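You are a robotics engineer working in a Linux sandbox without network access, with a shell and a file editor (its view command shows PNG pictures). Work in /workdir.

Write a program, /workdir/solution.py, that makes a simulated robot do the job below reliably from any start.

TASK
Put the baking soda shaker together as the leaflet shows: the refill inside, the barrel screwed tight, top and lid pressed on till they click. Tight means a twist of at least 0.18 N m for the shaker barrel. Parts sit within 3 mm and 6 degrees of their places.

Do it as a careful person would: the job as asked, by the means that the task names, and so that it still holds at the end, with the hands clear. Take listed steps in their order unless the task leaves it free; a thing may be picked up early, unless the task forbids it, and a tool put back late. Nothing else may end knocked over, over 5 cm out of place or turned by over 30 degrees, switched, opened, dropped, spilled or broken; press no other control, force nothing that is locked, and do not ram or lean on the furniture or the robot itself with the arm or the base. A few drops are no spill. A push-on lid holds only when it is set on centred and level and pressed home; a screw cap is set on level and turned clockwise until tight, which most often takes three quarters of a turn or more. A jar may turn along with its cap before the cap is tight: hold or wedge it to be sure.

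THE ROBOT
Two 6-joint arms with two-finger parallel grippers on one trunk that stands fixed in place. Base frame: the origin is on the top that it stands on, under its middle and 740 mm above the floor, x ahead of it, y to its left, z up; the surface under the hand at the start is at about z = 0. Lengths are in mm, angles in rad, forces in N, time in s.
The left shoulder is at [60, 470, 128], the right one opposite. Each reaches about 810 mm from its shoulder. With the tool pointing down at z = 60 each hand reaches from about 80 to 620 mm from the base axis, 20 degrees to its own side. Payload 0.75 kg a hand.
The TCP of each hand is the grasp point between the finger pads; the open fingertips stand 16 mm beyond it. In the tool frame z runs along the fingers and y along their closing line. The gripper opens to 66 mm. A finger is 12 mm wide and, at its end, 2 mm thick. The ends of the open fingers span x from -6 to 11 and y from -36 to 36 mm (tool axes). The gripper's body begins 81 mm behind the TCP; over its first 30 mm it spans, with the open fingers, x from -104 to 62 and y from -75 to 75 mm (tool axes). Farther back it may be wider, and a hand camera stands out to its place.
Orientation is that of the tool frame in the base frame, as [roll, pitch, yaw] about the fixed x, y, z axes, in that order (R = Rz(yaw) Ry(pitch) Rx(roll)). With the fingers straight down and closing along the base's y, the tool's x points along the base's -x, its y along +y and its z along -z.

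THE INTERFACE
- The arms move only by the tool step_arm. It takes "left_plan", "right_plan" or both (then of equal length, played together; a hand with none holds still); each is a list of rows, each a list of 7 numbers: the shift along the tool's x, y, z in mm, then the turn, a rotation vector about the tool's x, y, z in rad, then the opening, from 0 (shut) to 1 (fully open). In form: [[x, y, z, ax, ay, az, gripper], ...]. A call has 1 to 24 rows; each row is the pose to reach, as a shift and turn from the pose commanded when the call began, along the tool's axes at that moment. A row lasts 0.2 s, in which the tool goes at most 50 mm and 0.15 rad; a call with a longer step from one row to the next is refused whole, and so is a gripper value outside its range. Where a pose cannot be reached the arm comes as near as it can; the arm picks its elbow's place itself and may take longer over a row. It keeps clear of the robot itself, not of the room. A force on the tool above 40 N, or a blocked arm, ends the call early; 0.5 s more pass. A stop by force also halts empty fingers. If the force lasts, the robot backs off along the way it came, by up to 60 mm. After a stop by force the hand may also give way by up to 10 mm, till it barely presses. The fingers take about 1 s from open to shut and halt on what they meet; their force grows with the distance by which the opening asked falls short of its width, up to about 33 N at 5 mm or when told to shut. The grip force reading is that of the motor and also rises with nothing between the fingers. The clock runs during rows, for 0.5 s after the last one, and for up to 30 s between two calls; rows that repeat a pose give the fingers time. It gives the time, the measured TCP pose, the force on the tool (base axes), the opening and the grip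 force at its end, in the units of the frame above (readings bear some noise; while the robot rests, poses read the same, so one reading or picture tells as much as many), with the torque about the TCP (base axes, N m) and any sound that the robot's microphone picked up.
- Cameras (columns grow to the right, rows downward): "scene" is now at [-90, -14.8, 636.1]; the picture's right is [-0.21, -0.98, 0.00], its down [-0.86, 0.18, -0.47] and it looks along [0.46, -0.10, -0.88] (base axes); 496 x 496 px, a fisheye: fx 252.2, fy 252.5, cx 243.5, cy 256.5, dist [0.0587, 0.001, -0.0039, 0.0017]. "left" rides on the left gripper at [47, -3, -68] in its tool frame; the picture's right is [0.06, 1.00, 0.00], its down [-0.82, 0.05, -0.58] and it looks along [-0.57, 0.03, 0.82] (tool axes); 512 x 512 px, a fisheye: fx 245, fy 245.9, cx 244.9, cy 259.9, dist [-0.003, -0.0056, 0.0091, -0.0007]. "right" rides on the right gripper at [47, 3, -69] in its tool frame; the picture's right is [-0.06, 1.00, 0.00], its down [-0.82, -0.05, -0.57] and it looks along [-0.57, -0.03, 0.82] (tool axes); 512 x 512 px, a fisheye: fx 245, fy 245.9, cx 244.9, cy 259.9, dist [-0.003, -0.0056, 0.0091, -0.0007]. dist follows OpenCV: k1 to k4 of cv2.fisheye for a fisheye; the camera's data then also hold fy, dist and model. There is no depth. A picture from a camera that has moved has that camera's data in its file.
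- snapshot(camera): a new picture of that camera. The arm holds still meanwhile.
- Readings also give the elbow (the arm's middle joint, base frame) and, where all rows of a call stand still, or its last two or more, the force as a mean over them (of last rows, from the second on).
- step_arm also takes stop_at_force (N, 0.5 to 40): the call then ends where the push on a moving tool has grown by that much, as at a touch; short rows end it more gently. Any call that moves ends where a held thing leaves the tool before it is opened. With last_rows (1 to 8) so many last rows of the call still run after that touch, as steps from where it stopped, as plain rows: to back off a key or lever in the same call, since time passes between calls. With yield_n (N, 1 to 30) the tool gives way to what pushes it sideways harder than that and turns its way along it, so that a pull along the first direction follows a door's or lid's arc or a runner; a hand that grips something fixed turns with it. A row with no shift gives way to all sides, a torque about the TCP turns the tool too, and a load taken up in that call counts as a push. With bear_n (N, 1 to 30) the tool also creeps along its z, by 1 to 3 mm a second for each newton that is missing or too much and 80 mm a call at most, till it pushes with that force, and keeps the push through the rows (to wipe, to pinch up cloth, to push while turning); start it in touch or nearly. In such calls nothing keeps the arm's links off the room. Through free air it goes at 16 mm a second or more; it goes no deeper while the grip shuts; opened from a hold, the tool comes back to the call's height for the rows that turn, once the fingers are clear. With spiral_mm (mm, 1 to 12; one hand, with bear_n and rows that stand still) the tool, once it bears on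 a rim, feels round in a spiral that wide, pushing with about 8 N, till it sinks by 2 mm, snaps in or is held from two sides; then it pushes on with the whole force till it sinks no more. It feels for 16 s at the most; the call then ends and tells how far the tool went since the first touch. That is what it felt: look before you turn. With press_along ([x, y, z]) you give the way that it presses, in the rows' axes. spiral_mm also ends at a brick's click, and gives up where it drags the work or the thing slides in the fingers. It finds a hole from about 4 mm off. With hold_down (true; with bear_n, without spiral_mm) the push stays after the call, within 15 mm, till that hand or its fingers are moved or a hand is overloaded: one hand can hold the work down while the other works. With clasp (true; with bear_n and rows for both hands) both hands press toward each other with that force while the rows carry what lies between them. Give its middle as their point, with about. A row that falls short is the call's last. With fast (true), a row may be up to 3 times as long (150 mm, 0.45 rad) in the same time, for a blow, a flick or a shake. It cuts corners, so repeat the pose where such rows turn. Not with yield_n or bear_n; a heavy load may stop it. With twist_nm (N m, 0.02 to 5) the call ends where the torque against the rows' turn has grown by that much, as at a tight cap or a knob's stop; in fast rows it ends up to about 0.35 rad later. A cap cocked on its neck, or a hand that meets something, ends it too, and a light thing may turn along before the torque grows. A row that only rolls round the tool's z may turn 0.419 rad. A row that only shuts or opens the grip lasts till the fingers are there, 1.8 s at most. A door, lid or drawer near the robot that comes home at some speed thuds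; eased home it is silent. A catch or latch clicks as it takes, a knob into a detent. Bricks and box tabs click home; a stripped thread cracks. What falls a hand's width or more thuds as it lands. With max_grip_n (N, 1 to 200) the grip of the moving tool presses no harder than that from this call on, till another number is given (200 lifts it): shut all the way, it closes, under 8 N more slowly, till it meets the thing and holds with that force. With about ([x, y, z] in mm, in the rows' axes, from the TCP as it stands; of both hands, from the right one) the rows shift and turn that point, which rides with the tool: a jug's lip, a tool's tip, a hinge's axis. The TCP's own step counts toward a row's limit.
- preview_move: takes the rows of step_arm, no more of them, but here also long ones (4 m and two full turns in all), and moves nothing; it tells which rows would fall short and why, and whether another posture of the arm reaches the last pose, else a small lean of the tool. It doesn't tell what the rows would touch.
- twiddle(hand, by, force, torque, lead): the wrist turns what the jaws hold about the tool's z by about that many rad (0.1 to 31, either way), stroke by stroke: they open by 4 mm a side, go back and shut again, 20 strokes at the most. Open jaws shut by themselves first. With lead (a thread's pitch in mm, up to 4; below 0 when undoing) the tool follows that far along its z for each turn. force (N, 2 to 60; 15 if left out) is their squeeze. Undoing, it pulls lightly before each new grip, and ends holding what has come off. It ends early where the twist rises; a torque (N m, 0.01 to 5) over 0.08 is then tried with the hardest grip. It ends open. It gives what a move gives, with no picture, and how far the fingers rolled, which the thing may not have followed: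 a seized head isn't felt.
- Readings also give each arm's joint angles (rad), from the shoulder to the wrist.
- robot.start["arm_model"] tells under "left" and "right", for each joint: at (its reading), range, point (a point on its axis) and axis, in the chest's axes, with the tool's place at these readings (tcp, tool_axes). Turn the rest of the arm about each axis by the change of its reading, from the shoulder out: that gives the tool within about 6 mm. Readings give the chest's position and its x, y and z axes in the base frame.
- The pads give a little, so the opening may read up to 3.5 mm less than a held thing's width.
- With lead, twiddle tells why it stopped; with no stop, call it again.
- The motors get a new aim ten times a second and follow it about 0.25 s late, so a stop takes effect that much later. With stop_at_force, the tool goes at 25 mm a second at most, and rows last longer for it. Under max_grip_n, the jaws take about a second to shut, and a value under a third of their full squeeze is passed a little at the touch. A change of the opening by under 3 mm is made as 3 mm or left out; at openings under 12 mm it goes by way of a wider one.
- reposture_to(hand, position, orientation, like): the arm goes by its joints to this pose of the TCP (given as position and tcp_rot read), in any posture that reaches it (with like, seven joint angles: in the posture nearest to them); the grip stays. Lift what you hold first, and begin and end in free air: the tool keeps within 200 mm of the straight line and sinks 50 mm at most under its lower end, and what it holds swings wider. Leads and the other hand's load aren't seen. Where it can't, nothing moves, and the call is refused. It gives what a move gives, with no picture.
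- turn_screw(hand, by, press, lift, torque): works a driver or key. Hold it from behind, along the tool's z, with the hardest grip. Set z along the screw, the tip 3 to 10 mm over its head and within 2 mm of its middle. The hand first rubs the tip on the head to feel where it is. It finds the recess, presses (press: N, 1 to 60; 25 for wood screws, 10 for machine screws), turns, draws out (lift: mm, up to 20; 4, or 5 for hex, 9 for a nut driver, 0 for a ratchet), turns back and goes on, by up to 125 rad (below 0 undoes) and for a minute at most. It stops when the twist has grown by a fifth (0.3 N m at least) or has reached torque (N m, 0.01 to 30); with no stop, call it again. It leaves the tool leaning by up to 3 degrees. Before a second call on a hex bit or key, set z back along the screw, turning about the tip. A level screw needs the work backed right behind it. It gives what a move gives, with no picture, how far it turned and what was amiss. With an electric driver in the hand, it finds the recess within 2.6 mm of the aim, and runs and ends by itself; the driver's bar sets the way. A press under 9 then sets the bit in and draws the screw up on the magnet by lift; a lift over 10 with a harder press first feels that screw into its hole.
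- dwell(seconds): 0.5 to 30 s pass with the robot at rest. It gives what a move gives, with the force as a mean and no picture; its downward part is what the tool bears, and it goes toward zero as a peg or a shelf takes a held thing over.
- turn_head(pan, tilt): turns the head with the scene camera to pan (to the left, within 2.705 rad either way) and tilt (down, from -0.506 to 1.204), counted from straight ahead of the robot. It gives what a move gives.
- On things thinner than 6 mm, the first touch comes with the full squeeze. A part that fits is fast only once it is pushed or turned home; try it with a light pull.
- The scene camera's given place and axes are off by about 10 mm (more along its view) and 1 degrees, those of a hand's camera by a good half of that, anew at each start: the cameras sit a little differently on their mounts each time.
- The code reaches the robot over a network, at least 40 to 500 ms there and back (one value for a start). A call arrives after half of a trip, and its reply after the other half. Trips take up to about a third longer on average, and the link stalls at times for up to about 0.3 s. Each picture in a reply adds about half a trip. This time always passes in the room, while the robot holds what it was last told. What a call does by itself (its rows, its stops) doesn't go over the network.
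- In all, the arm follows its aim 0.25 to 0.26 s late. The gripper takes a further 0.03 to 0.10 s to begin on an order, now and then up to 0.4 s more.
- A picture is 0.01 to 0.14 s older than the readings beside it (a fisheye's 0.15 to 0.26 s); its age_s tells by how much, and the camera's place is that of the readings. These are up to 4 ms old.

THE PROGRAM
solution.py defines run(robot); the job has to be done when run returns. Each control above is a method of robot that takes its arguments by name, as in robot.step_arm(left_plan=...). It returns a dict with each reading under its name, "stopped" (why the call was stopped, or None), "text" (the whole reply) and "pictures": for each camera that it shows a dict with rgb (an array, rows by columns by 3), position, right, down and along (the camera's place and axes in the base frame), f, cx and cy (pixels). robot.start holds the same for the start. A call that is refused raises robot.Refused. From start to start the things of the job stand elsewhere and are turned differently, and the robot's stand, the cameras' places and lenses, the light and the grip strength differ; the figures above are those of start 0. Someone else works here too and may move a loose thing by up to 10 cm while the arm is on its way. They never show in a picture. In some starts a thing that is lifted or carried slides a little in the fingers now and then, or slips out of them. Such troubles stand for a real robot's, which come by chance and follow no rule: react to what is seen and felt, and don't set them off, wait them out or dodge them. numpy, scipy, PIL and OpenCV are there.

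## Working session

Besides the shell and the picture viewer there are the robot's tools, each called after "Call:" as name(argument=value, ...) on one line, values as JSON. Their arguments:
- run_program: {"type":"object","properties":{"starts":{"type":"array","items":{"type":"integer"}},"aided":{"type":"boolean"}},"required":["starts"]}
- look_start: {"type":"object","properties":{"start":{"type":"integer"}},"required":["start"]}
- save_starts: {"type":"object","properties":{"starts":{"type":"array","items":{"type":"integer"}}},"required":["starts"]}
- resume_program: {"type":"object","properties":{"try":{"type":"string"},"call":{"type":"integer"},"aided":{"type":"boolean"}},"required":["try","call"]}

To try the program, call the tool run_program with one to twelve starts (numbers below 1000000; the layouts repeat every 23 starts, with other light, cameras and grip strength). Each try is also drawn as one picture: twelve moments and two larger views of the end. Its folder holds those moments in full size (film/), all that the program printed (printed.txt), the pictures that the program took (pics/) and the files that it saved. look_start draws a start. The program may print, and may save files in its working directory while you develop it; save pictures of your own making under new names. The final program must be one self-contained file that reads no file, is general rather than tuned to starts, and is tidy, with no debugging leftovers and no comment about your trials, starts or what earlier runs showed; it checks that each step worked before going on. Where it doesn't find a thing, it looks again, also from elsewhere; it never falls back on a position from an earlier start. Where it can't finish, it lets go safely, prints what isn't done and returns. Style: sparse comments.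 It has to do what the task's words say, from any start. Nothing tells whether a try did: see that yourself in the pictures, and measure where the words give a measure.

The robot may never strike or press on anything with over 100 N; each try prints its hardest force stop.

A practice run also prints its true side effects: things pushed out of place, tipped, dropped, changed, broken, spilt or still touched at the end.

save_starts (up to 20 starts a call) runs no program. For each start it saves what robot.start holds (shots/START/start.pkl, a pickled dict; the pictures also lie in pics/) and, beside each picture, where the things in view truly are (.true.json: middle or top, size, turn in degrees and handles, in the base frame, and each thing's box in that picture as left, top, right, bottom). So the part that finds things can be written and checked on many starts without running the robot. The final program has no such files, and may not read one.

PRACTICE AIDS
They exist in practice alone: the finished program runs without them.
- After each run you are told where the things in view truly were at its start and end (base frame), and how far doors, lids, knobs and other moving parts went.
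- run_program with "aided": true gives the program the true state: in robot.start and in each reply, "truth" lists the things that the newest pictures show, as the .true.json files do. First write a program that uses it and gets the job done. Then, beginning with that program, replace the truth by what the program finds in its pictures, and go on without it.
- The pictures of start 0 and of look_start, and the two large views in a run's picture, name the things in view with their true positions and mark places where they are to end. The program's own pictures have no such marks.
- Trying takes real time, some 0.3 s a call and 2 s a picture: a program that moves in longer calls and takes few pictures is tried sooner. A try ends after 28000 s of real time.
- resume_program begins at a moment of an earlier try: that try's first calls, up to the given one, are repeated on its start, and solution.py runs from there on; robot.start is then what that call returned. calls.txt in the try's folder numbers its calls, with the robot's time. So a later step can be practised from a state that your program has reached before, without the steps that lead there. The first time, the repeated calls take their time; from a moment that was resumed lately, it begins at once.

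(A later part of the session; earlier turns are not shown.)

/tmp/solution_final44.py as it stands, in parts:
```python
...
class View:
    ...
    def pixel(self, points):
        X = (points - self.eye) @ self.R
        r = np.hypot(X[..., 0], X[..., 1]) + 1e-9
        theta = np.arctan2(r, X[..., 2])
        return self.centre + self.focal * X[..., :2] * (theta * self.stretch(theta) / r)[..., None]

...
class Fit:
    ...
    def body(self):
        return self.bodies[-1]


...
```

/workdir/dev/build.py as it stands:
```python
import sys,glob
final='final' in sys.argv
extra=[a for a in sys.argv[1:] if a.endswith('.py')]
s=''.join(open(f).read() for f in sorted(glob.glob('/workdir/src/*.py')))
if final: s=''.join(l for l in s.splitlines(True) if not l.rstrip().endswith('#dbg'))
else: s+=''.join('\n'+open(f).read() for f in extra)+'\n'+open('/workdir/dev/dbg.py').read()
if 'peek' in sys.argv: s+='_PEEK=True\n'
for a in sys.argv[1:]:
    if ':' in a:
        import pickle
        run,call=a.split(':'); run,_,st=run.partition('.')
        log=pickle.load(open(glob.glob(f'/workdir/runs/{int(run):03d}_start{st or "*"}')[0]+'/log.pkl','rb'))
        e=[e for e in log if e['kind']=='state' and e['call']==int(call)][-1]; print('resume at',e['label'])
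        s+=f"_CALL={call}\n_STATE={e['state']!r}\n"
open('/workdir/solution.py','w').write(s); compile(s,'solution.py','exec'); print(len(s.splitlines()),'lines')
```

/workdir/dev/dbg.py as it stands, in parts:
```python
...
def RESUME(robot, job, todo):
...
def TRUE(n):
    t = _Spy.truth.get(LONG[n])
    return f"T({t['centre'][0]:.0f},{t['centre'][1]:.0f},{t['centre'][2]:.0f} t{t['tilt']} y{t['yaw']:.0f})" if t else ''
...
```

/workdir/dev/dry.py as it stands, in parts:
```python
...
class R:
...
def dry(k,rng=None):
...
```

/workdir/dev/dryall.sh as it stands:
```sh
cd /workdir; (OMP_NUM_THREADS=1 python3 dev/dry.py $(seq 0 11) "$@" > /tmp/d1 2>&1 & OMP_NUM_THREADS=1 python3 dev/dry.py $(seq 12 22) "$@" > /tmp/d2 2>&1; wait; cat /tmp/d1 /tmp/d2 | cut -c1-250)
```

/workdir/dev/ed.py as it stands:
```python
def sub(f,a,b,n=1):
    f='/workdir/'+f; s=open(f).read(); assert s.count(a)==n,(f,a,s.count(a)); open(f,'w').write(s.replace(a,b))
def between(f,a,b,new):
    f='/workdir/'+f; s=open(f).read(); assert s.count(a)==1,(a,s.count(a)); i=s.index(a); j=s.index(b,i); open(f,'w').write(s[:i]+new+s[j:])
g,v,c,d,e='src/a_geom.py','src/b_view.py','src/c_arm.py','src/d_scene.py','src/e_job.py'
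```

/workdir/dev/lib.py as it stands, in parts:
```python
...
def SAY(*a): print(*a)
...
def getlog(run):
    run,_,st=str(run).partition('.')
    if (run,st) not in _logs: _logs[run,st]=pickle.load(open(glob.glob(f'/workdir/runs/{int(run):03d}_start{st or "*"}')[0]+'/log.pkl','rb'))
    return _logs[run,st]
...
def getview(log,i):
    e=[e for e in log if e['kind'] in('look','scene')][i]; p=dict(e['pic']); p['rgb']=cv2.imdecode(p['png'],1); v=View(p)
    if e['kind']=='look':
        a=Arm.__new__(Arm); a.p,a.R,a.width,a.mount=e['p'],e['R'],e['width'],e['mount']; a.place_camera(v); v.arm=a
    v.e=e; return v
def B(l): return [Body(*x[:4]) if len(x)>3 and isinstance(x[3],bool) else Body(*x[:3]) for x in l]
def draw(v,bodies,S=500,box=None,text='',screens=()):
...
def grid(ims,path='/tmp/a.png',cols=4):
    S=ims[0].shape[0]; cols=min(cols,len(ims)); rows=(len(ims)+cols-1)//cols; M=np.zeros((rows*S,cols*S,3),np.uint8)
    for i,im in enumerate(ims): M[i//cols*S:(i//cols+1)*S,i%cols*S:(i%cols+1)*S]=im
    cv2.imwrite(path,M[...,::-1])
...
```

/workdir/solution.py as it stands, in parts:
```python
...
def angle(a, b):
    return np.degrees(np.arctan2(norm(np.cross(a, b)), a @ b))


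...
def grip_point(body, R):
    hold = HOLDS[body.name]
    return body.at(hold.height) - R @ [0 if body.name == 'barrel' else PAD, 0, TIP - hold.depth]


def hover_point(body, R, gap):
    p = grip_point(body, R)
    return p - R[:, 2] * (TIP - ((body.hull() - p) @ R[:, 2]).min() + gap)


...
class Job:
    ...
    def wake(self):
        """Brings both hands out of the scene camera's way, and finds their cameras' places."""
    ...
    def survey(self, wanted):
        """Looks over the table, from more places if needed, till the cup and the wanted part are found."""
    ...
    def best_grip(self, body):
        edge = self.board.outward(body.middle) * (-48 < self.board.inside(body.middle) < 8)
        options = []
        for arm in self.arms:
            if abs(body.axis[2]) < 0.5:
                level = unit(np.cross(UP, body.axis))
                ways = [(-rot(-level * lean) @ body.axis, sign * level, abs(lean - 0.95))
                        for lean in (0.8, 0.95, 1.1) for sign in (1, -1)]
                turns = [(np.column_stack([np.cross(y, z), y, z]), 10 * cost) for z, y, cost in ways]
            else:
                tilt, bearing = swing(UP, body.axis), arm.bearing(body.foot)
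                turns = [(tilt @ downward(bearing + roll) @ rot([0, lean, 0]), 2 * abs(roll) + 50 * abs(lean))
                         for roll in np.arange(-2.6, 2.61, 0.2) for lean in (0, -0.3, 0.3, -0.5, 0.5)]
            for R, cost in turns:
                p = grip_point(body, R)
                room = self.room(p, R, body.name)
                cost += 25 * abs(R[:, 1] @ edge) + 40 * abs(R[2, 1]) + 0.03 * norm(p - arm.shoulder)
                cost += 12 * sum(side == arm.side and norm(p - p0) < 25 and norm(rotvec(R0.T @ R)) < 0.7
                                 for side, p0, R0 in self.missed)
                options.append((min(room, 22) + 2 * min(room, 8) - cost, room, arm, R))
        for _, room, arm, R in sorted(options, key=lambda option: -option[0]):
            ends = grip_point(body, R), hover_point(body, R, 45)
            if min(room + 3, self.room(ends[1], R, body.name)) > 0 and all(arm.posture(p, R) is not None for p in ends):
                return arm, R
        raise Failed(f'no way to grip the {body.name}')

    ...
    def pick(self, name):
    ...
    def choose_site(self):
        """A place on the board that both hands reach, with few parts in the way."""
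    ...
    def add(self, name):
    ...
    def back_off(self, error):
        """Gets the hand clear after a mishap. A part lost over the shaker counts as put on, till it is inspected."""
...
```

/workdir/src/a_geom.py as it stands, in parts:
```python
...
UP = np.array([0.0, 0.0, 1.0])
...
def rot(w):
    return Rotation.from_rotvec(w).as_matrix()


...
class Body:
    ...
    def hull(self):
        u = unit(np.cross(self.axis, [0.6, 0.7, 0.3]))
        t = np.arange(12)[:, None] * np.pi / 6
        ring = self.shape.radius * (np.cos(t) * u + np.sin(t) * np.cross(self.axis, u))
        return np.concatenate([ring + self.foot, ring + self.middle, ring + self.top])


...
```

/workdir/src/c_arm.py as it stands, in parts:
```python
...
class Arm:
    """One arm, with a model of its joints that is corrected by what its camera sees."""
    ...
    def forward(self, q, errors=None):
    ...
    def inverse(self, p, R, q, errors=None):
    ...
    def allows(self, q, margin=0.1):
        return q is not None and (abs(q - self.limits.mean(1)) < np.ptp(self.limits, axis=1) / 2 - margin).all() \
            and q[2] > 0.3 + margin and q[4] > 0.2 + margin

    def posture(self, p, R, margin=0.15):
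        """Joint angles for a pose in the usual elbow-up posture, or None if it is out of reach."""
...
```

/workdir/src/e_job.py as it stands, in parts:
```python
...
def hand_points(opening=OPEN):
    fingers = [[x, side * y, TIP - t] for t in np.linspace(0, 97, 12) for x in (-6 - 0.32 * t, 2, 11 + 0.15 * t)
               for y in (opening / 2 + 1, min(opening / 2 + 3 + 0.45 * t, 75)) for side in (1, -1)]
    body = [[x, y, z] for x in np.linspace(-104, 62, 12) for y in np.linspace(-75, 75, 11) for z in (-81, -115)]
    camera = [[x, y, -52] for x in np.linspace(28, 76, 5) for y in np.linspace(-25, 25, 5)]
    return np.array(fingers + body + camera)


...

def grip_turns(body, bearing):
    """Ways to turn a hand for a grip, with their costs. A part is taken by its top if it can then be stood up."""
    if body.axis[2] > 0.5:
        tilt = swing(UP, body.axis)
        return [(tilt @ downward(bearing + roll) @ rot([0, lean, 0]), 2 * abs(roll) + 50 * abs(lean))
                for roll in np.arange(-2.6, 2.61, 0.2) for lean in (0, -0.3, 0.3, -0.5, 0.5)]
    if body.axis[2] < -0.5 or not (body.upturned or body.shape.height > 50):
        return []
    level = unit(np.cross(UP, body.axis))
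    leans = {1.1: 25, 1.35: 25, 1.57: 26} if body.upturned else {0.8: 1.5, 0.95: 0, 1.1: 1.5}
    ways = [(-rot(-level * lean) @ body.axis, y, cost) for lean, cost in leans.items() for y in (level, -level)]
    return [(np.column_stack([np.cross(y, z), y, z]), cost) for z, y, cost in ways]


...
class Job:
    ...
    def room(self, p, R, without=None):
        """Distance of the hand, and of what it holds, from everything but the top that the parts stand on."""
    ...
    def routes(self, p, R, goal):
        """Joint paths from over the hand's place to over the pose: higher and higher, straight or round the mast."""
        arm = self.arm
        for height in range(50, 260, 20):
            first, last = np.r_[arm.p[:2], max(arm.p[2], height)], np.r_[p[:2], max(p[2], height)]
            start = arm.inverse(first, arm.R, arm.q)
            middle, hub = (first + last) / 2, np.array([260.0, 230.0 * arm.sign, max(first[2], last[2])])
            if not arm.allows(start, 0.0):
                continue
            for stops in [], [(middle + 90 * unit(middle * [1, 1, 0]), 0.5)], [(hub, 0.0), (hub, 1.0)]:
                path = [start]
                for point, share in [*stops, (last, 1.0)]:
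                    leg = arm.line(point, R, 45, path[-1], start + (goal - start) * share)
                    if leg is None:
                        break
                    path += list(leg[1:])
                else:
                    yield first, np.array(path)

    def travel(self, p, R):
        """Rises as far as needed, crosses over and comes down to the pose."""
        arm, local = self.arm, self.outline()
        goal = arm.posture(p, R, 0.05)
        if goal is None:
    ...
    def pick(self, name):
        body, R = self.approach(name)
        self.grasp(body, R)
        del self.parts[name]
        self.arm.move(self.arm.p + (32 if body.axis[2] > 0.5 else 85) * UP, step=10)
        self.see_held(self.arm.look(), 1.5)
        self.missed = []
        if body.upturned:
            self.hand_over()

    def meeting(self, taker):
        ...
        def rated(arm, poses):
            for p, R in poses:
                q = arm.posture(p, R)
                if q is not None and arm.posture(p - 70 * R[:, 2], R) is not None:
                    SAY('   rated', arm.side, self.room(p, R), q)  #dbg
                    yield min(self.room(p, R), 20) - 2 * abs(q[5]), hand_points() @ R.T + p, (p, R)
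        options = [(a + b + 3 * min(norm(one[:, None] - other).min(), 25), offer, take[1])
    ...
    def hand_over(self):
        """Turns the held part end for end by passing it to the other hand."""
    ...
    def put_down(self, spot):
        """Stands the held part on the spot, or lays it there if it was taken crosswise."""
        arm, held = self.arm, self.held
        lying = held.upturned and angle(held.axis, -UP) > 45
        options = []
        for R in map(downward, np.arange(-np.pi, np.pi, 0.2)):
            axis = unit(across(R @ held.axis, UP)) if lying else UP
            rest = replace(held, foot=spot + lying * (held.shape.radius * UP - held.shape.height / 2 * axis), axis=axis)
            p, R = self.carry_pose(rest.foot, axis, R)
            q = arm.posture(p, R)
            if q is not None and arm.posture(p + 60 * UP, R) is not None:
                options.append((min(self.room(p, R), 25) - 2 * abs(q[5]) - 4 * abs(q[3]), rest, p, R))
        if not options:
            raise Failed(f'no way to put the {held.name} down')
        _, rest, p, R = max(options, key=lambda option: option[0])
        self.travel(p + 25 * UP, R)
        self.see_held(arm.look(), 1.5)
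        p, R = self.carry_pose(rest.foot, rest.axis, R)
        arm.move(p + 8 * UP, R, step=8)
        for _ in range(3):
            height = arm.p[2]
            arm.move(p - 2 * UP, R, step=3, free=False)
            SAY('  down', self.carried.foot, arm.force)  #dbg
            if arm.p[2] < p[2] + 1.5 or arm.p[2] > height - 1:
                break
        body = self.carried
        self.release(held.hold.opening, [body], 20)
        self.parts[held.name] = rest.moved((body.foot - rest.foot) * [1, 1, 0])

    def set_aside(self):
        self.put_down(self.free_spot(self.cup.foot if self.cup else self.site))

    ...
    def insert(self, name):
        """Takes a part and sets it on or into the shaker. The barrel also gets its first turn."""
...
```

```bash
cd /workdir && cat > /tmp/t3.py <<'E'
import sys; sys.argv+=['fall']; sys.path.insert(0,'/workdir/dev')
from dry import *
import dry
old=Job.travel
def travel(j,p,R):
    try: old(j,p,R)
    except Failed:
        a=j.arm; goal=a.posture(p,R,0.05); print('from',a.q,a.p,'to',goal,p)
        if goal is not None:
          for first,path in j.routes(p,R,goal):
            print(first,len(path),np.array([j.room(*a.forward(q)[:2]) for q in path]))
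        raise
Job.travel=travel
oldm=Arm.move
def move(a,p,R=None,*x,**k):
    try: oldm(a,p,R,*x,**k)
    except Failed: print('move from',a.q,a.p,'to',p,a.posture(p,R,-1),a.posture(p,R)); raise
Arm.move=move
for k in (6,20,4,8): dry.dry(k,np.random.default_rng(100+k))
j=dry.dry(10,np.random.default_rng(110)); print(j.parts['refill'],j.parts['refill'].middle,[(n,b.middle) for n,b in j.parts.items()])
E
OMP_NUM_THREADS=1 python3 /tmp/t3.py | cut -c1-330
```

```text
from [1.1 0.7 0.8 0.  1.8 0.2] [281.5  21.  133.2] to [ 1.2  0.7  1.7 -2.5  1.8 -2.3] [373.1  24.1 213.7]
6 FAIL cup: no free way to [373.  24. 214.] site None picks 1 rows 85 tight [] meet ['88.4'] leans [('band', '77.3')] ['MOVED band [275.  29.  23.]'] 1s
from [ 1.1  0.6  1.   0.1  1.7 -2.6] [255.4  23.9 134.1] to [ 1.2  0.8  1.7 -2.6  1.8  0.8] [373.1  20.2 212.5]
20 FAIL cup: no free way to [373.  20. 212.] site None picks 1 rows 98 tight [] meet ['94.1'] leans [('band', '77.3')] ['MOVED seal [372. 217.  13.]'] 1sTraceback (most recent call last):
  File "/tmp/t3.py", line 16, in move
    try: oldm(a,p,R,*x,**k)
         ~~~~^^^^^^^^^^^^^^
  File "/workdir/src/c_arm.py", line 162, in move
    raise Failed(f'the {self.side} hand cannot reach {np.round(p)}')
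lib.Failed: the left hand cannot reach [250.  -4.  97.]

During handling of the above exception, another exception occurred:

Traceback (most recent call last):
  File "/tmp/t3.py", line 19, in <module>
    for k in (6,20,4,8): dry.dry(k,np.random.default_rng(100+k))
                         ~~~~~~~^^^^^^^^^^^^^^^^^^^^^^^^^^^^^^^^
  File "/workdir/dev/dry.py", line 75, in dry
    for n in ORDER: job.set_cup() if n=='cup' else job.add(n)
                    ~~~~~~~~~~~^^
  File "/workdir/src/e_job.py", line 480, in set_cup
    self.put_down(self.site)
    ~~~~~~~~~~~~~^^^^^^^^^^^
  File "/workdir/src/e_job.py", line 412, in put_down
    self.release(held.hold.opening, [body], 20)
    ~~~~~~~~~~~~^^^^^^^^^^^^^^^^^^^^^^^^^^^^^^^
  File "/workdir/src/e_job.py", line 424, in release
    arm.move(arm.p - max(back, 0) * arm.R[:, 2], step=10, free=False)
    ~~~~~~~~^^^^^^^^^^^^^^^^^^^^^^^^^^^^^^^^^^^^^^^^^^^^^^^^^^^^^^^^^
  File "/tmp/t3.py", line 17, in move
    except Failed: print('move from',a.q,a.p,'to',p,a.posture(p,R,-1),a.posture(p,R)); raise
                                                    ~~~~~~~~~^^^^^^^^
  File "/workdir/src/c_arm.py", line 85, in posture
    bearing = self.bearing(p - 200 * R[:, 2])
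                                     ~^^^^^^
TypeError: 'NoneType' object is not subscriptable
```

```bash
cd /workdir && python3 - <<'E'
import sys; sys.path.insert(0,'/workdir/dev')
from ed import *
sub(e,"SAY('   rated', arm.side, self.room(p, R), q)  #dbg\n                    yield min(self.room(p, R), 20) - 2 * abs(q[5]), hand_points() @ R.T + p, (p, R)","yield min(self.room(p, R), 20) - 2 * abs(q[5]) - 6 * abs(q[3]), hand_points() @ R.T + p, (p, R)")
sub(e,"""                else:
                    yield first, np.array(path)
""","""                else:
                    yield first, np.array(path)
            end = arm.inverse(last, R, goal)
            if arm.allows(end, 0.0):
                yield first, np.linspace(start, end, 60)
""")
sub(e,'''"""Joint paths from over the hand's place to over the pose: higher and higher, straight or round the mast."""''','''"""Joint paths from over the hand's place to over the pose: higher and higher, straight or roundabout."""''')
sub(e,"            if q is not None and arm.posture(p + 60 * UP, R) is not None:\n                options.append((min(self.room(p, R), 25)","            if q is not None and all(arm.posture(p + 60 * way, R) is not None for way in (UP, -R[:, 2])):\n                options.append((min(self.room(p, R), 25)")
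sub(e,"""    leans = {1.1: 25, 1.35: 25, 1.57: 26} if body.upturned else {0.8: 1.5, 0.95: 0, 1.1: 1.5}
    ways = [(-rot(-level * lean) @ body.axis, y, cost) for lean, cost in leans.items() for y in (level, -level)]
    return [(np.column_stack([np.cross(y, z), y, z]), cost) for z, y, cost in ways]
""","""    leans = {1.1: 20, 1.35: 21, 1.57: 23} if body.upturned else {0.8: 1.5, 0.95: 0, 1.1: 1.5}
    ways = [(-rot(-level * lean) @ body.axis, y, cost) for lean, cost in leans.items() for y in (level, -level)]
    turns = [(np.column_stack([np.cross(y, z), y, z]), cost) for z, y, cost in ways]
    # The other hand has more room if the camera is not on the side of the free end.
    return [(R, cost + 15 * (body.upturned and R[:, 0] @ body.axis < 0)) for R, cost in turns]
""")
E
cat > /tmp/t3.py <<'E'
import sys; sys.argv+=['fall']; sys.path.insert(0,'/workdir/dev')
from dry import *
import dry
j=dry.dry(10,np.random.default_rng(110)); print(j.parts['refill'],j.parts['refill'].middle,[(n,b.middle) for n,b in j.parts.items()])
E
OMP_NUM_THREADS=1 python3 /tmp/t3.py | cut -c1-430;  bash dev/dryall.sh fall seed=1 seed=2 | cut -c1-200 | sed 's/leans.*//'
```

```text
10 FAIL refill: no way to grip the refill site [270.  -0.] picks 1 rows 373 tight [] meet ['90.6'] leans [] ['MOVED lid [ 256. -411.   15.]'] 2s
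Body(name='refill', foot=array([131.9, -34.9,  30.3]), axis=array([0.9, 0.5, 0. ]), upturned=False) [168.  -16.   30.3] [('refill', array([168. , -16. ,  30.3])), ('seal', array([312., 119.,  13.])), ('barrel', array([213., 206.,  38.])), ('band', array([ 175. , -325. ,   38.9])), ('sieve', array([ 248. , -146. ,   16.5])), ('top', array([ 155. , -100. ,   38.7])), ('lid', array([ 255.8, -411. ,   14.9]))]
0 ok site [210.  -0.] picks 9 rows 1913 tight [] meet ['78.2', '100.1', '90.5', '88.1', '88.0', '88.0'] 
0 ok site [210.   1.] picks 11 rows 2012 tight [(9.1, 'refill')] meet ['70.5', '100.0', '88.1', '89.4', '88.0'] 
1 ok site [250.  -0.] picks 9 rows 1827 tight [(7.7, 'refill')] meet ['90.5', '98.5', '88.1', '88.0', '88.5'] 
1 ok site [250.   1.] picks 10 rows 1913 tight [] meet ['100.0', '98.5', '88.1', '88.0', '88.5'] 
2 ok site [210.   1.] picks 10 rows 2018 tight [] meet ['98.5', '90.6', '100.1', '88.0', '65.1', '88.0'] 
2 ok site [210.   1.] picks 10 rows 1993 tight [] meet ['78.2', '90.6', '97.5', '88.0', '65.1', '88.0'] 
3 ok site [200.  10.] picks 9 rows 1945 tight [] meet ['90.6', '71.4', '98.5', '88.1', '88.0', '88.0'] 
3 ok site [200.  10.] picks 8 rows 1889 tight [] meet ['90.6', '100.1', '99.2', '98.5', '88.1', '89.4', '88.0'] 
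4 ok site [200.  -0.] picks 9 rows 1847 tight [] meet ['90.5', '98.5', '88.1', '88.1', '88.0'] 
4 ok site [200.   1.] picks 9 rows 1951 tight [] meet ['100.0', '100.1', '98.5', '88.1', '88.1', '88.0'] 
5 ok site [250.  -0.] picks 10 rows 1919 tight [(3.1, 'refill')] meet ['78.2', '90.5', '88.1', '88.0', '88.0'] 
5 ok site [250.   0.] picks 9 rows 1931 tight [] meet ['97.9', '70.4', '88.1', '88.0', '88.0'] 
6 ok site [210.  -0.] picks 10 rows 2048 tight [] meet ['98.5', '99.2', '88.1', '65.1', '88.0'] 
6 ok site [250.  -0.] picks 9 rows 1871 tight [(7.4, 'band')] meet ['90.5', '70.5', '88.1', '88.1', '88.0'] 
7 ok site [210.   0.] picks 10 rows 1905 tight [(-6.1, 'travel'), (-2.9, 'band')] meet ['88.1', '100.6', '98.5', '88.0', '88.0'] 
7 ok site [210.  -0.] picks 9 rows 1948 tight [(-17.8, 'travel'), (-1.9, 'band')] meet ['88.1', '100.6', '90.5', '98.5', '90.7', '88.0'] 
8 ok site [290.  -0.] picks 10 rows 1937 tight [] meet ['95.0', '88.1', '88.1', '88.0'] 
8 ok site [290.  -0.] picks 8 rows 1885 tight [(8.4, 'band'), (8.4, 'travel'), (8.4, 'travel')] meet ['100.1', '90.5', '70.4', '88.1', '89.4', '88.0'] 
9 ok site [210.  -1.] picks 10 rows 1958 tight [] meet ['88.0', '97.3', '71.4', '98.5', '88.1', '88.0'] 
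9 ok site [210.  -1.] picks 11 rows 2115 tight [(6.1, 'barrel')] meet ['98.5', '88.0', '90.6', '90.5', '88.1', '70.7'] 
10 FAIL refill: no way to grip the refill site [270.  -0.] picks 1 rows 373 tight [] meet ['90.6'] 
10 ok site [270.  -0.] picks 8 rows 1807 tight [] meet ['97.9', '90.5', '95.0', '88.1', '89.4', '88.0'] 
11 ok site [210.  30.] picks 9 rows 1872 tight [] meet ['86.0', '98.5', '88.1', '88.0', '88.0'] 
11 ok site [210.   1.] picks 9 rows 1947 tight [] meet ['100.0', '86.0', '78.2', '88.1', '89.4', '88.0'] 
12 ok site [290.   0.] picks 10 rows 2005 tight [] meet ['88.1', '100.0', '100.1', '78.2', '88.0', '88.0'] 
12 ok site [290.   0.] picks 11 rows 1981 tight [] meet ['88.1', '90.6', '98.5', '89.4', '88.0'] 
13 ok site [240.   0.] picks 9 rows 1991 tight [(5.8, 'band')] meet ['88.0', '90.6', '100.1', '90.6', '35.7', '88.1', '65.1'] 
13 ok site [240.   0.] picks 10 rows 1980 tight [(6.0, 'band')] meet ['88.0', '90.6', '96.3', '70.5', '88.1', '88.1'] 
14 ok site [210.  20.] picks 10 rows 1952 tight [] meet ['88.1', '90.6', '90.5', '98.5', '89.4', '88.0'] 
14 ok site [210.  20.] picks 9 rows 1978 tight [] meet ['88.1', '90.6', '100.0', '90.5', '98.5', '89.4', '88.0'] 
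15 ok site [210.  10.] picks 9 rows 1847 tight [] meet ['71.4', '98.5', '88.1', '70.7', '88.0'] 
15 ok site [230.  -1.] picks 9 rows 1987 tight [(7.2, 'barrel')] meet ['88.1', '90.6', '100.1', '99.6', '70.4', '88.0', '88.0'] 
16 ok site [210.  -1.] picks 11 rows 2055 tight [] meet ['88.0', '90.6', '78.2', '88.1', '65.1'] 
16 ok site [210.   0.] picks 11 rows 1994 tight [(8.1, 'cup'), (-6.1, 'travel')] meet ['88.0', '98.5', '88.1', '89.4'] 
17 FAIL refill: the right hand cannot reach [255. 141. 122.] site [260.   0.] picks 2 rows 456 tight [] meet ['100.0'] 
17 ok site [260.   0.] picks 9 rows 1988 tight [] meet ['90.6', '90.5', '78.2', '88.1', '88.0', '88.0'] 
18 ok site [270.  -0.] picks 9 rows 1884 tight [] meet ['98.5', '97.9', '90.5', '88.0', '89.4', '88.0'] 
18 ok site [270.  -0.] picks 9 rows 1879 tight [(9.1, 'cup')] meet ['98.4', '97.9', '90.5', '88.0', '88.0', '88.0'] 
19 ok site [200.   0.] picks 11 rows 1910 tight [] meet ['98.5', '88.1', '88.1', '88.0'] 
19 ok site [230.   0.] picks 11 rows 2018 tight [(7.1, 'refill')] meet ['98.5', '90.6', '88.1', '88.1', '88.0'] 
20 ok site [290.   0.] picks 11 rows 2007 tight [] meet ['78.4', '90.6', '88.1', '88.0', '88.0'] 
20 ok site [290.   0.] picks 10 rows 2002 tight [(7.4, 'travel')] meet ['78.2', '90.6', '100.1', '88.1', '89.4', '88.0'] 
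21 ok site [210.   1.] picks 10 rows 1960 tight [(7.7, 'travel')] meet ['78.2', '100.0', '100.1', '88.1', '89.4', '88.0'] 
21 ok site [210.   1.] picks 9 rows 1938 tight [(-1.6, 'refill')] meet ['98.5', '90.6', '97.9', '90.5', '88.1', '89.4', '88.0'] 
22 ok site [270.  10.] picks 10 rows 1931 tight [(6.8, 'cup'), (4.3, 'travel'), (9.7, 'travel'), (6.7, 'travel'), (8.1, 'lid')] meet ['90.6', '78.2', '88.1', '88.1', '88.0'] 
22 FAIL barrel: no way to grip the barrel site [270.  10.] picks 3 rows 757 tight [] meet ['97.3', '100.1'] 
```

```bash
cd /workdir && python3 - <<'E'
import sys; sys.path.insert(0,'/workdir/dev')
from ed import *
sub(e,"{0.8: 1.5, 0.95: 0, 1.1: 1.5}","{0.8: 1.5, 0.95: 0, 1.1: 1.5, 1.57: 45}")
sub(e,"lying = held.upturned and angle(held.axis, -UP) > 45","lying = angle(held.axis, -UP) > (45 if held.upturned else 75)")
sub(e,"""            ends = grip_point(body, R), hover_point(body, R, 45)
""","""            ends = grip_point(body, R), hover_point(body, R, 45), grip_point(body, R) + lift(body)
""")
sub(e,"self.arm.move(self.arm.p + (32 if body.axis[2] > 0.5 else 85) * UP, step=10)","self.arm.move(self.arm.p + lift(body), step=10)")
sub(e,"def grip_turns(","def lift(body):\n    return (32 if body.axis[2] > 0.5 else 85) * UP\n\n\ndef grip_turns(")
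E
cat > dev/flip.py <<'E'
def run(robot):
    job = Job(robot); RESUME(robot, job, [])
    rng = np.random.default_rng(int(abs(robot.start['left_position'][0] * 10 + robot.start['right_position'][2] * 1000)))
    names = ['lid' if rng.random() < 0.6 else 'top'] + list(rng.permutation(['top', 'sieve', 'barrel', 'cup'])[:2])
    SAY('NAMES', names)
    job.wake(); job.survey('cup'); job.site = job.choose_site()
    for name in map(str, names):
        try:
            job.pick(name); job.hand_over(); job.set_aside(); job.fallen.add(name)
            job.survey(name); SAY('FLIPPED', name, TRUE(name))
            job.pick(name); job.set_aside()
            job.survey(name); SAY('BACK', name, TRUE(name))
        except Exception as error:
            SAY('FAILED', name, repr(error), _tb.format_exc()[-400:])
            job.back_off(error); job.survey('cup')
            if job.held: job.set_aside()
E
python3 dev/build.py dev/flip.py
```

```text
1859 lines
```

Call:
run_program(starts=[92,93,94,95,96,97], aided=true)

```text
start 92: the program ran to its end; ended at 237 s after 181 calls; force stops 0; side effects: none; picture: runs/051_start92/film.png
truly, at the start (base frame, mm): shaker cup middle [171.0, 228.0, 38.0], turned 101.0 degrees; baking soda refill middle [218.0, -161.0, 50.0], turned 105.0 degrees; shaker seal middle [297.0, 363.0, 13.0], turned 167.0 degrees; grip band middle [147.0, -49.0, 20.0], turned 49.0 degrees; lump sieve middle [314.0, 83.0, 17.0], turned 38.0 degrees; shaker barrel middle [130.0, 107.0, 29.0], turned -39.0 degrees; sprinkler top middle [225.0, -271.0, 25.0], turned 156.0 degrees; shaker lid middle [142.0, -140.0, 11.0], turned -18.0 degrees
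truly, at the end (base frame, mm): 
real 323 cpu 39

start 93: the program ran to its end; ended at 390 s after 314 calls; force stops 0; side effects: none; picture: runs/051_start93/film.png
truly, at the start (base frame, mm): shaker cup middle [321.0, -17.0, 38.0], turned 39.0 degrees; baking soda refill middle [215.0, -13.0, 50.0], turned 127.0 degrees; shaker seal middle [332.0, 158.0, 13.0], turned -112.0 degrees; grip band middle [267.0, -166.0, 23.0], turned 76.0 degrees; lump sieve middle [322.0, -361.0, 17.0], turned 162.0 degrees; shaker barrel middle [147.0, 170.0, 35.0], turned -142.0 degrees; sprinkler top middle [19.0, -189.0, 16.0], turned -14.0 degrees; shaker lid middle [107.0, -14.0, 6.0], turned -90.0 degrees; shaker board middle [370.0, -70.0, 5.0], turned -90.0 degrees
truly, at the end (base frame, mm): shaker cup middle [452.0, -225.0, 38.0], turned 12.0 degrees; baking soda refill middle [215.0, -13.0, 50.0], turned 127.0 degrees; shaker seal middle [332.0, 158.0, 13.0], turned -112.0 degrees; grip band middle [267.0, -166.0, 23.0], turned 76.0 degrees; lump sieve middle [440.0, 204.0, 17.0], turned -79.0 degrees; shaker barrel middle [147.0, 170.0, 35.0], turned -142.0 degrees; sprinkler top middle [377.0, -136.0, 25.0], turned -62.0 degrees; shaker lid middle [107.0, -14.0, 6.0], turned -90.0 degrees
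real 569 cpu 51

start 94: the program ran to its end; ended at 361 s after 274 calls; force stops 0; side effects: none; picture: runs/051_start94/film.png
truly, at the start (base frame, mm): shaker cup middle [146.0, 59.0, 35.0], turned -55.0 degrees; baking soda refill middle [210.0, 314.0, 50.0], turned -78.0 degrees; shaker seal middle [197.0, 150.0, 13.0], turned 106.0 degrees; grip band middle [268.0, 39.0, 23.0], turned -75.0 degrees; lump sieve middle [160.0, -163.0, 15.0], turned -95.0 degrees; shaker barrel middle [302.0, 147.0, 38.0], turned 10.0 degrees; sprinkler top middle [248.0, -339.0, 25.0], turned 61.0 degrees; shaker lid middle [306.0, -118.0, 15.0], turned 23.0 degrees; shaker board middle [370.0, 30.0, 5.0], turned -90.0 degrees; shaker leaflet middle [678.0, -4.0, 133.0], turned -90.0 degrees
truly, at the end (base frame, mm): shaker cup middle [146.0, 59.0, 35.0], turned -55.0 degrees; baking soda refill middle [210.0, 314.0, 50.0], turned -78.0 degrees; shaker seal middle [197.0, 150.0, 13.0], turned 106.0 degrees; grip band middle [268.0, 39.0, 23.0], turned -75.0 degrees; lump sieve middle [160.0, -163.0, 15.0], turned -95.0 degrees; shaker barrel middle [366.0, 112.0, 38.0], turned 70.0 degrees; sprinkler top middle [439.0, 203.0, 25.0], turned 28.0 degrees; shaker lid middle [315.0, 375.0, 15.0], turned 85.0 degrees
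real 520 cpu 50

start 95: the program ran to its end; ended at 345 s after 228 calls; force stops 0; side effects: none; picture: runs/051_start95/film.png
truly, at the start (base frame, mm): shaker cup middle [167.0, 25.0, 38.0], turned 63.0 degrees; baking soda refill middle [201.0, 297.0, 50.0], turned -173.0 degrees; shaker seal middle [289.0, 154.0, 13.0], turned -13.0 degrees; grip band middle [312.0, -413.0, 22.0], turned -92.0 degrees; lump sieve middle [299.0, -84.0, 17.0], turned -2.0 degrees; shaker barrel middle [192.0, 148.0, 38.0], turned -34.0 degrees; sprinkler top middle [203.0, -320.0, 25.0], turned -117.0 degrees; shaker lid middle [269.0, -229.0, 15.0], turned -14.0 degrees; shaker board middle [354.0, -6.0, 5.0], turned -89.0 degrees; shaker leaflet middle [680.0, -82.0, 133.0], turned -90.0 degrees
truly, at the end (base frame, mm): shaker cup middle [167.0, 25.0, 38.0], turned 63.0 degrees; baking soda refill middle [201.0, 297.0, 50.0], turned -173.0 degrees; shaker seal middle [289.0, 154.0, 13.0], turned -13.0 degrees; grip band middle [312.0, -413.0, 22.0], turned -92.0 degrees; lump sieve middle [299.0, -84.0, 17.0], turned -2.0 degrees; shaker barrel middle [323.0, 338.0, 38.0], turned 0.0 degrees; sprinkler top middle [395.0, -147.0, 25.0], turned 54.0 degrees; shaker lid middle [411.0, 158.0, 15.0], turned 110.0 degrees; shaker board middle [354.0, -6.0, 5.0], turned -89.0 degrees
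real 495 cpu 39

start 96: the program ran to its end; ended at 343 s after 257 calls; force stops 0; side effects: none; picture: runs/051_start96/film.png
truly, at the start (base frame, mm): shaker cup middle [303.0, 27.0, 38.0], turned 103.0 degrees; baking soda refill middle [169.0, 335.0, 50.0], turned -80.0 degrees; shaker seal middle [310.0, 398.0, 13.0], turned -132.0 degrees; grip band middle [286.0, -215.0, 23.0], turned -22.0 degrees; lump sieve middle [185.0, -293.0, 17.0], turned -16.0 degrees; shaker barrel middle [66.0, 146.0, 29.0], turned 170.0 degrees; sprinkler top middle [309.0, -126.0, 25.0], turned -76.0 degrees; shaker lid middle [158.0, -206.0, 15.0], turned 34.0 degrees; shaker board middle [362.0, 37.0, 5.0], turned -91.0 degrees; shaker leaflet middle [680.0, 29.0, 133.0], turned -91.0 degrees
truly, at the end (base frame, mm): shaker cup middle [303.0, 27.0, 38.0], turned 103.0 degrees; baking soda refill middle [169.0, 335.0, 50.0], turned -80.0 degrees; shaker seal middle [310.0, 398.0, 13.0], turned -132.0 degrees; grip band middle [286.0, -215.0, 23.0], turned -22.0 degrees; lump sieve middle [367.0, -306.0, 17.0], turned -48.0 degrees; shaker barrel middle [66.0, 146.0, 29.0], turned 170.0 degrees; sprinkler top middle [336.0, -95.0, 25.0], turned -75.0 degrees; shaker lid middle [158.0, -206.0, 15.0], turned 34.0 degrees
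real 503 cpu 47

start 97: the program ran to its end; ended at 382 s after 232 calls; force stops 0; side effects: none; picture: runs/051_start97/film.png
truly, at the start (base frame, mm): shaker cup middle [305.0, 149.0, 38.0], turned -113.0 degrees; baking soda refill middle [102.0, 130.0, 21.0], turned -93.0 degrees; shaker seal middle [248.0, 264.0, 13.0], turned 31.0 degrees; grip band middle [207.0, 44.0, 23.0], turned -158.0 degrees; lump sieve middle [145.0, -95.0, 12.0], turned -132.0 degrees; shaker barrel middle [331.0, 491.0, 38.0], turned 69.0 degrees; sprinkler top middle [303.0, -279.0, 23.0], turned -60.0 degrees; shaker lid middle [193.0, -180.0, 15.0], turned -147.0 degrees; shaker board middle [370.0, 130.0, 5.0], turned -90.0 degrees; shaker leaflet middle [683.0, 159.0, 133.0], turned -90.0 degrees
truly, at the end (base frame, mm): shaker cup middle [379.0, 88.0, 38.0], turned -112.0 degrees; baking soda refill middle [102.0, 130.0, 21.0], turned -93.0 degrees; shaker seal middle [248.0, 264.0, 13.0], turned 31.0 degrees; grip band middle [207.0, 44.0, 23.0], turned -158.0 degrees; lump sieve middle [145.0, -95.0, 12.0], turned -132.0 degrees; shaker barrel middle [331.0, 491.0, 38.0], turned 69.0 degrees; sprinkler top middle [364.0, -122.0, 25.0], turned -90.0 degrees; shaker lid middle [261.0, -205.0, 15.0], turned -149.0 degrees; shaker board middle [370.0, 130.0, 5.0], turned -90.0 degrees
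real 504 cpu 40
```

```bash
cd /workdir && for d in runs/051_start*; do echo "== $d"; grep "NAMES\|FAILED\|FLIPPED\|BACK\|  < \|gripped\|meeting\|^Failed\|Error" $d/say.txt | cut -c1-170; done
```

```text
== runs/051_start92
[0 0s v-1] NAMES ['lid', np.str_('top'), np.str_('cup')]
[23 26s v5] gripped lid 48.2 26.9
[25 27s v6] meeting 88.15 121
[42 52s v11] gripped lid 48.2 15.9
[61 80s v14] FLIPPED lid T(409,163,15 t180 y-121)
[82 104s v21] gripped lid 47.9 27.1
[96 119s v24] BACK lid T(411,164,16 t178 y-122)
[100 126s v25] FAILED top Failed('the top is not where it was')  1259, in pick
[120 151s v30] gripped cup 50.1 16.4
[122 153s v31] meeting 90.63 121
[139 174s v37] gripped cup 58.2 16.0
[157 199s v40] FLIPPED cup T(171,228,38 t0 y101)
[171 222s v45] gripped cup 0.0 19.4
[173 223s v46] FAILED cup Dropped('the cup is no longer in the fingers') call last):
== runs/051_start93
[0 0s v-1] NAMES ['top', np.str_('sieve'), np.str_('cup')]
[26 28s v6] gripped top 58.1 25.6
[28 29s v7] meeting 88.03 121
[51 56s v14] gripped top 58.1 17.5
[70 84s v17] FLIPPED top T(438,204,25 t180 y-14)
[85 102s v22] gripped top 58.4 17.7
[87 103s v23] meeting 88.07 121
[106 127s v29] gripped top 58.4 25.9
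[125 154s v32] BACK top T(377,-136,25 t0 y-62)
[136 167s v36] gripped sieve 51.5 9.5
[138 168s v37] meeting 88.07 121
[152 190s v42] gripped sieve 47.2 12.6
[171 217s v45] FLIPPED sieve T(439,208,17 t180 y-82)
[183 232s v49] gripped sieve 51.8 10.0
[198 247s v52] BACK sieve T(440,204,17 t180 y-79)
[214 265s v57] gripped cup 50.2 17.4
[216 266s v58] meeting 90.57 121
[232 287s v64] gripped cup 58.1 17.7
[250 313s v67] FLIPPED cup T(242,232,38 t180 y-36)
[275 339s v76] gripped cup 57.8 18.5
[277 340s v77] meeting 90.49 121
[296 364s v83] gripped cup 49.5 17.7
[314 390s v86] BACK cup T(452,-225,38 t0 y12)
== runs/051_start94
[0 0s v-1] NAMES ['lid', np.str_('barrel'), np.str_('top')]
[20 21s v4] gripped lid 48.0 22.1
[22 23s v5] meeting 88.05 121
[38 45s v10] gripped lid 48.6 19.5
[57 72s v13] FLIPPED lid T(423,174,15 t180 y80)
[81 95s v21] gripped lid 48.6 18.1
[83 96s v22] meeting 88.22 121
[95 123s v24] FAILED lid Failed('the lid is not where it was') tion.py", line 1776, in run
[119 156s v30] gripped barrel 51.2 33.1
[121 157s v31] meeting 89.16 121
[135 178s v36] gripped barrel 57.3 18.8
[154 206s v39] FLIPPED barrel T(333,-87,38 t180 y-73)
[169 224s v43] gripped barrel 57.3 19.3
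[171 226s v44] meeting 90.58 121
[187 248s v49] gripped barrel 50.9 32.8
[205 274s v52] BACK barrel T(366,112,38 t0 y70)
[221 291s v57] gripped top 58.6 22.4
[223 292s v58] meeting 88.01 121
[242 315s v64] gripped top 57.9 18.4
[262 344s v67] FLIPPED top T(439,203,25 t180 y28)
[267 353s v69] FAILED top Failed('the top is not where it was')  ~~~~~~~~^^^^^^
== runs/051_start95
[0 0s v-1] NAMES ['lid', np.str_('top'), np.str_('barrel')]
[20 26s v4] gripped lid 48.8 23.0
[22 27s v5] meeting 88.06 121
[39 54s v11] gripped lid 49.0 15.9
[58 85s v14] FLIPPED lid T(410,158,15 t180 y112)
[70 103s v18] gripped lid 48.8 22.2
[84 120s v21] BACK lid T(411,158,15 t180 y110)
[98 138s v26] gripped top 57.6 21.8
[100 140s v27] meeting 88.01 121
[116 165s v32] gripped top 57.8 17.7
[134 194s v35] FLIPPED top T(366,263,25 t180 y-137)
[152 218s v41] gripped top 57.8 17.1
[154 220s v42] meeting 88.06 121
[168 243s v47] gripped top 58.1 21.9
[187 274s v50] BACK top T(395,-147,25 t0 y54)
[201 295s v55] gripped barrel 50.9 29.1
[203 296s v56] meeting 90.61 121
[216 324s v59] FAILED barrel Failed('the barrel is not where it was') sp(body, swing(planned.axis, body.axis) @ R)
== runs/051_start96
[0 0s v-1] NAMES ['top', np.str_('sieve'), np.str_('top')]
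[19 21s v4] gripped top 58.6 22.3
[21 23s v5] meeting 87.95 121
[40 48s v11] gripped top 58.9 18.9
[58 76s v14] FLIPPED top T(382,135,25 t180 y164)
[72 94s v19] gripped top 58.6 18.6
[74 95s v20] meeting 88.04 121
[90 117s v26] gripped top 58.3 23.0
[108 143s v29] BACK top T(337,-95,25 t0 y111)
[120 158s v33] gripped sieve 51.6 9.7
[122 159s v34] meeting 88.04 121
[139 182s v40] gripped sieve 52.1 9.7
[144 191s v40] FAILED sieve Failed('the left hand missed the sieve') Traceback (most recent call last):
[172 223s v47] gripped top 57.8 22.3
[174 225s v48] meeting 88.06 121
[189 246s v53] gripped top 58.6 19.4
[207 276s v56] FLIPPED top T(381,135,25 t180 y-9)
[221 292s v61] gripped top 57.8 19.0
[223 294s v62] meeting 88.1 121
[238 315s v67] gripped top 58.3 22.0
[257 343s v70] BACK top T(336,-95,25 t0 y-75)
== runs/051_start97
[0 0s v-1] NAMES ['lid', np.str_('cup'), np.str_('top')]
[11 17s v1] FAILED lid Failed('the lid is not where it was')  1259, in pick
[29 47s v6] gripped cup 50.2 18.9
[31 49s v7] meeting 90.52 121
[48 77s v13] gripped cup 58.4 18.7
[67 110s v16] FLIPPED cup T(361,-120,38 t180 y112)
[83 134s v22] gripped cup 58.4 19.3
[85 136s v23] meeting 90.62 121
[100 162s v28] gripped cup 50.4 18.2
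[118 195s v31] BACK cup T(379,88,38 t0 y-112)
[138 224s v37] gripped top 57.8 21.4
[140 226s v38] meeting 87.99 121
[159 256s v44] gripped top 58.6 18.7
[178 290s v47] FLIPPED top T(364,208,25 t180 y9)
[192 312s v52] gripped top 58.7 19.1
[194 313s v53] meeting 88.04 121
[214 349s v59] gripped top 58.9 21.9
[232 381s v62] BACK top T(364,-122,25 t0 y-90)
```

```bash
cd /workdir && for s in 92 94 95 97; do echo == $s; grep -v "travel\|^ \|^Trace" runs/051_start$s/say.txt | grep -B7 FAILED | cut -c1-190; done; cat > /tmp/t1.py <<'E'
import sys; sys.path.insert(0,'/workdir/dev')
from lib import *
ims=[]
for run,i in (('51.92',15),('51.94',14),('51.95',15),('51.95',17),('51.93',46),('51.93',48),('51.93',39),('51.96',38)):
    log=getlog(run); v=getview(log,i); e=[e for e in log if e['kind']=='fit' and e['index']==i][-1]; b=B(e['bodies'])[0]
    P=v.pixel(b.hull()); mid=(P.min(0)+P.max(0))/2; h=int((P.max(0)-P.min(0)).max()/2+14); box=(int(mid[0])-h,int(mid[1])-h,2*h)
    ims+= [draw(v,[],480,box,f'{run} v{i}')]
grid(ims)
E
python3 /tmp/t1.py
```

```text
== 92
[84 105s v22]   held lid 0.79 foot [ 1.9  0.  19.6] axis [-1.5  0.4] w 47.9
[87 107s v23]   held lid 0.77 foot [ 1.9  0.  19.7] axis [-1.4  0.7] w 47.9
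[89 110s v23]   down [410.6 159.5   8.7] [ 2.6 -1.1  9.9]
[96 119s v24] survey cup[170. 227.  38.]t0 T(171,228,38 t0 y101) refill[ 219. -161.   50.]t0 T(218,-161,50 t0 y105) seal[296. 361.  13.]t0 T(297,363,13 t0 y167) barrel[130. 109.  29.]t0 T(13
[96 119s v24] BACK lid T(411,164,16 t178 y-122)
[96 119s v24] grip plan top right room 24.6 lean 0.0 q [ 0.9 -0.1  2.4  0.   0.9 -0. ] 
[100 126s v25]   find top  0.0 moved [11.9  0.4 -3.3] ang 2.17 tool [-5.2 -7.9 85.5] T(225,-271,25 t0 y156)
[100 126s v25] FAILED top Failed('the top is not where it was')  1259, in pick
--
[166 216s v43]   find cup  0.54 moved [ 1.4  0.3 -3.4] ang 0.76 tool [ 2.6  1.5 86.2] T(171,228,38 t0 y101)
[168 217s v44]   find cup  0.53 moved [ 0.  -0.5 -1.9] ang 0.59 tool [ 3.3 -0.4 81.9] T(171,228,38 t0 y101)
[170 219s v45]   find cup  0.49 moved [ 0.5  0.1 -2.3] ang 0.72 tool [ 1.7  0.1 63.8] T(171,228,38 t0 y101)
[170 219s v45]   miss [ 0.3 -0.3  1.8]
[171 222s v45] gripped cup 0.0 19.4
[173 223s v46]   held cup 0.27 foot [-1.5  0.6 65.8] axis [ 2.7 -0.2] w 0.0
[173 223s v46]   held cup 0.56 foot [-30.5   0.9  62.9] axis [42.4  0.1] w 0.0
[173 223s v46] FAILED cup Dropped('the cup is no longer in the fingers') call last):
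== 94
[79 92s v21]   miss [ 1.6 -0.3  2.8]
[81 95s v21] gripped lid 48.6 18.1
[83 96s v22]   held lid 0.51 foot [ 1.4  0.2 22.8] axis [-2.7 -0.3] w 48.6
[83 96s v22] meeting 88.22 121
[87 105s v23]   held lid 0.4 foot [ 1.5  0.1 22.4] axis [-3.  -0.2] w 48.6
[87 105s v23]   held lid 0.5 foot [-7.5 -0.6 24.3] axis [51.  -0.1] w 48.6
[90 114s v24]   find lid  0.29 moved [0.5 2.9 2. ] ang 5.24 tool [ 2.9  9.8 90.9] T(375,10,214 t88 y176)
[95 123s v24] FAILED lid Failed('the lid is not where it was') tion.py", line 1776, in run
--
[254 335s v66]   down [439.4 205.5   7.6] [ 8.2 -4.6  5.9]
[262 344s v67] survey cup[148.  60.  35.]t12 T(146,59,35 t12 y-55) refill[211. 316.  50.]t0 T(210,314,50 t0 y-78) seal[199. 151.  13.]t0 T(197,150,13 t0 y106) barrel[368. 113.  38.]t0 T(366,
[262 344s v67] FLIPPED top T(439,203,25 t180 y28)
[262 344s v67] grip plan top left room 33.84 lean 89.95 q [ 0.6  0.5  1.5 -0.   1.1  1. ] UP
[265 351s v68]   find top UP 0.42 moved [  8.    6.1 -12.3] ang 2.12 tool [-30.3   3.   93.9] T(439,203,25 t180 y28)
[267 353s v69]   find top UP 0.35 moved [ 0.4 -0.6  2.1] ang 0.57 tool [-21.   -0.3  53. ] T(439,203,25 t180 y28)
[267 353s v69]   find top UP 0.34 moved [-1.6 -1.5 -0.8] ang 1.93 tool [-19.    0.6  56. ] T(439,203,25 t180 y28)
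[267 353s v69] FAILED top Failed('the top is not where it was')  ~~~~~~~~^^^^^^
== 95
[201 295s v55] gripped barrel 50.9 29.1
[203 296s v56]   held barrel 0.56 foot [-0.1 -0.2 54. ] axis [0.2 0.5] w 50.9
[203 296s v56] meeting 90.61 121
[206 304s v57]   held barrel 0.52 foot [ 0.1 -0.1 54. ] axis [-0.   0.3] w 50.9
[209 310s v58]   find barrel UP 0.45 moved [ 8.7  2.9 13.3] ang 6.47 tool [ -3.1  20.1 121.8] T(373,26,213 t89 y3)
[211 313s v59]   find barrel UP 0.34 moved [ 0.3  0.3 -2.3] ang 0.93 tool [ 0.5 -2.  83.8] T(373,26,212 t89 y3)
[211 313s v59]   find barrel UP 0.31 moved [ 3.7 -1.8 -3.4] ang 2.55 tool [-4.4  0.3 82. ] T(373,26,212 t89 y3)
[216 324s v59] FAILED barrel Failed('the barrel is not where it was') sp(body, swing(planned.axis, body.axis) @ R)
== 97
[0 0s v-1] NAMES ['lid', np.str_('cup'), np.str_('top')]
[7 8s v0] survey cup[304. 150.  38.]t0 T(305,149,38 t0 y-113) refill[101. 131.  21.]t90 T(102,130,21 t90 y-93) seal[245. 265.  13.]t0 T(248,264,13 t0 y31) barrel[329. 491.  38.]t0 T(331,491,
[7 8s v0] site (np.float64(136.90887732343754), array([250.,   0.,   9.]))
[7 8s v0] grip plan lid right room 29.47 lean 0.0 q [ 1.1  0.1  2.2  0.   0.9 -0. ] 
[11 17s v1]   find lid  0.0 moved [ 0.1  1.1 -2.9] ang 0.82 tool [ 2.6  0.9 66.8] T(261,-205,15 t0 y-149)
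[11 17s v1] FAILED lid Failed('the lid is not where it was')  1259, in pick
```

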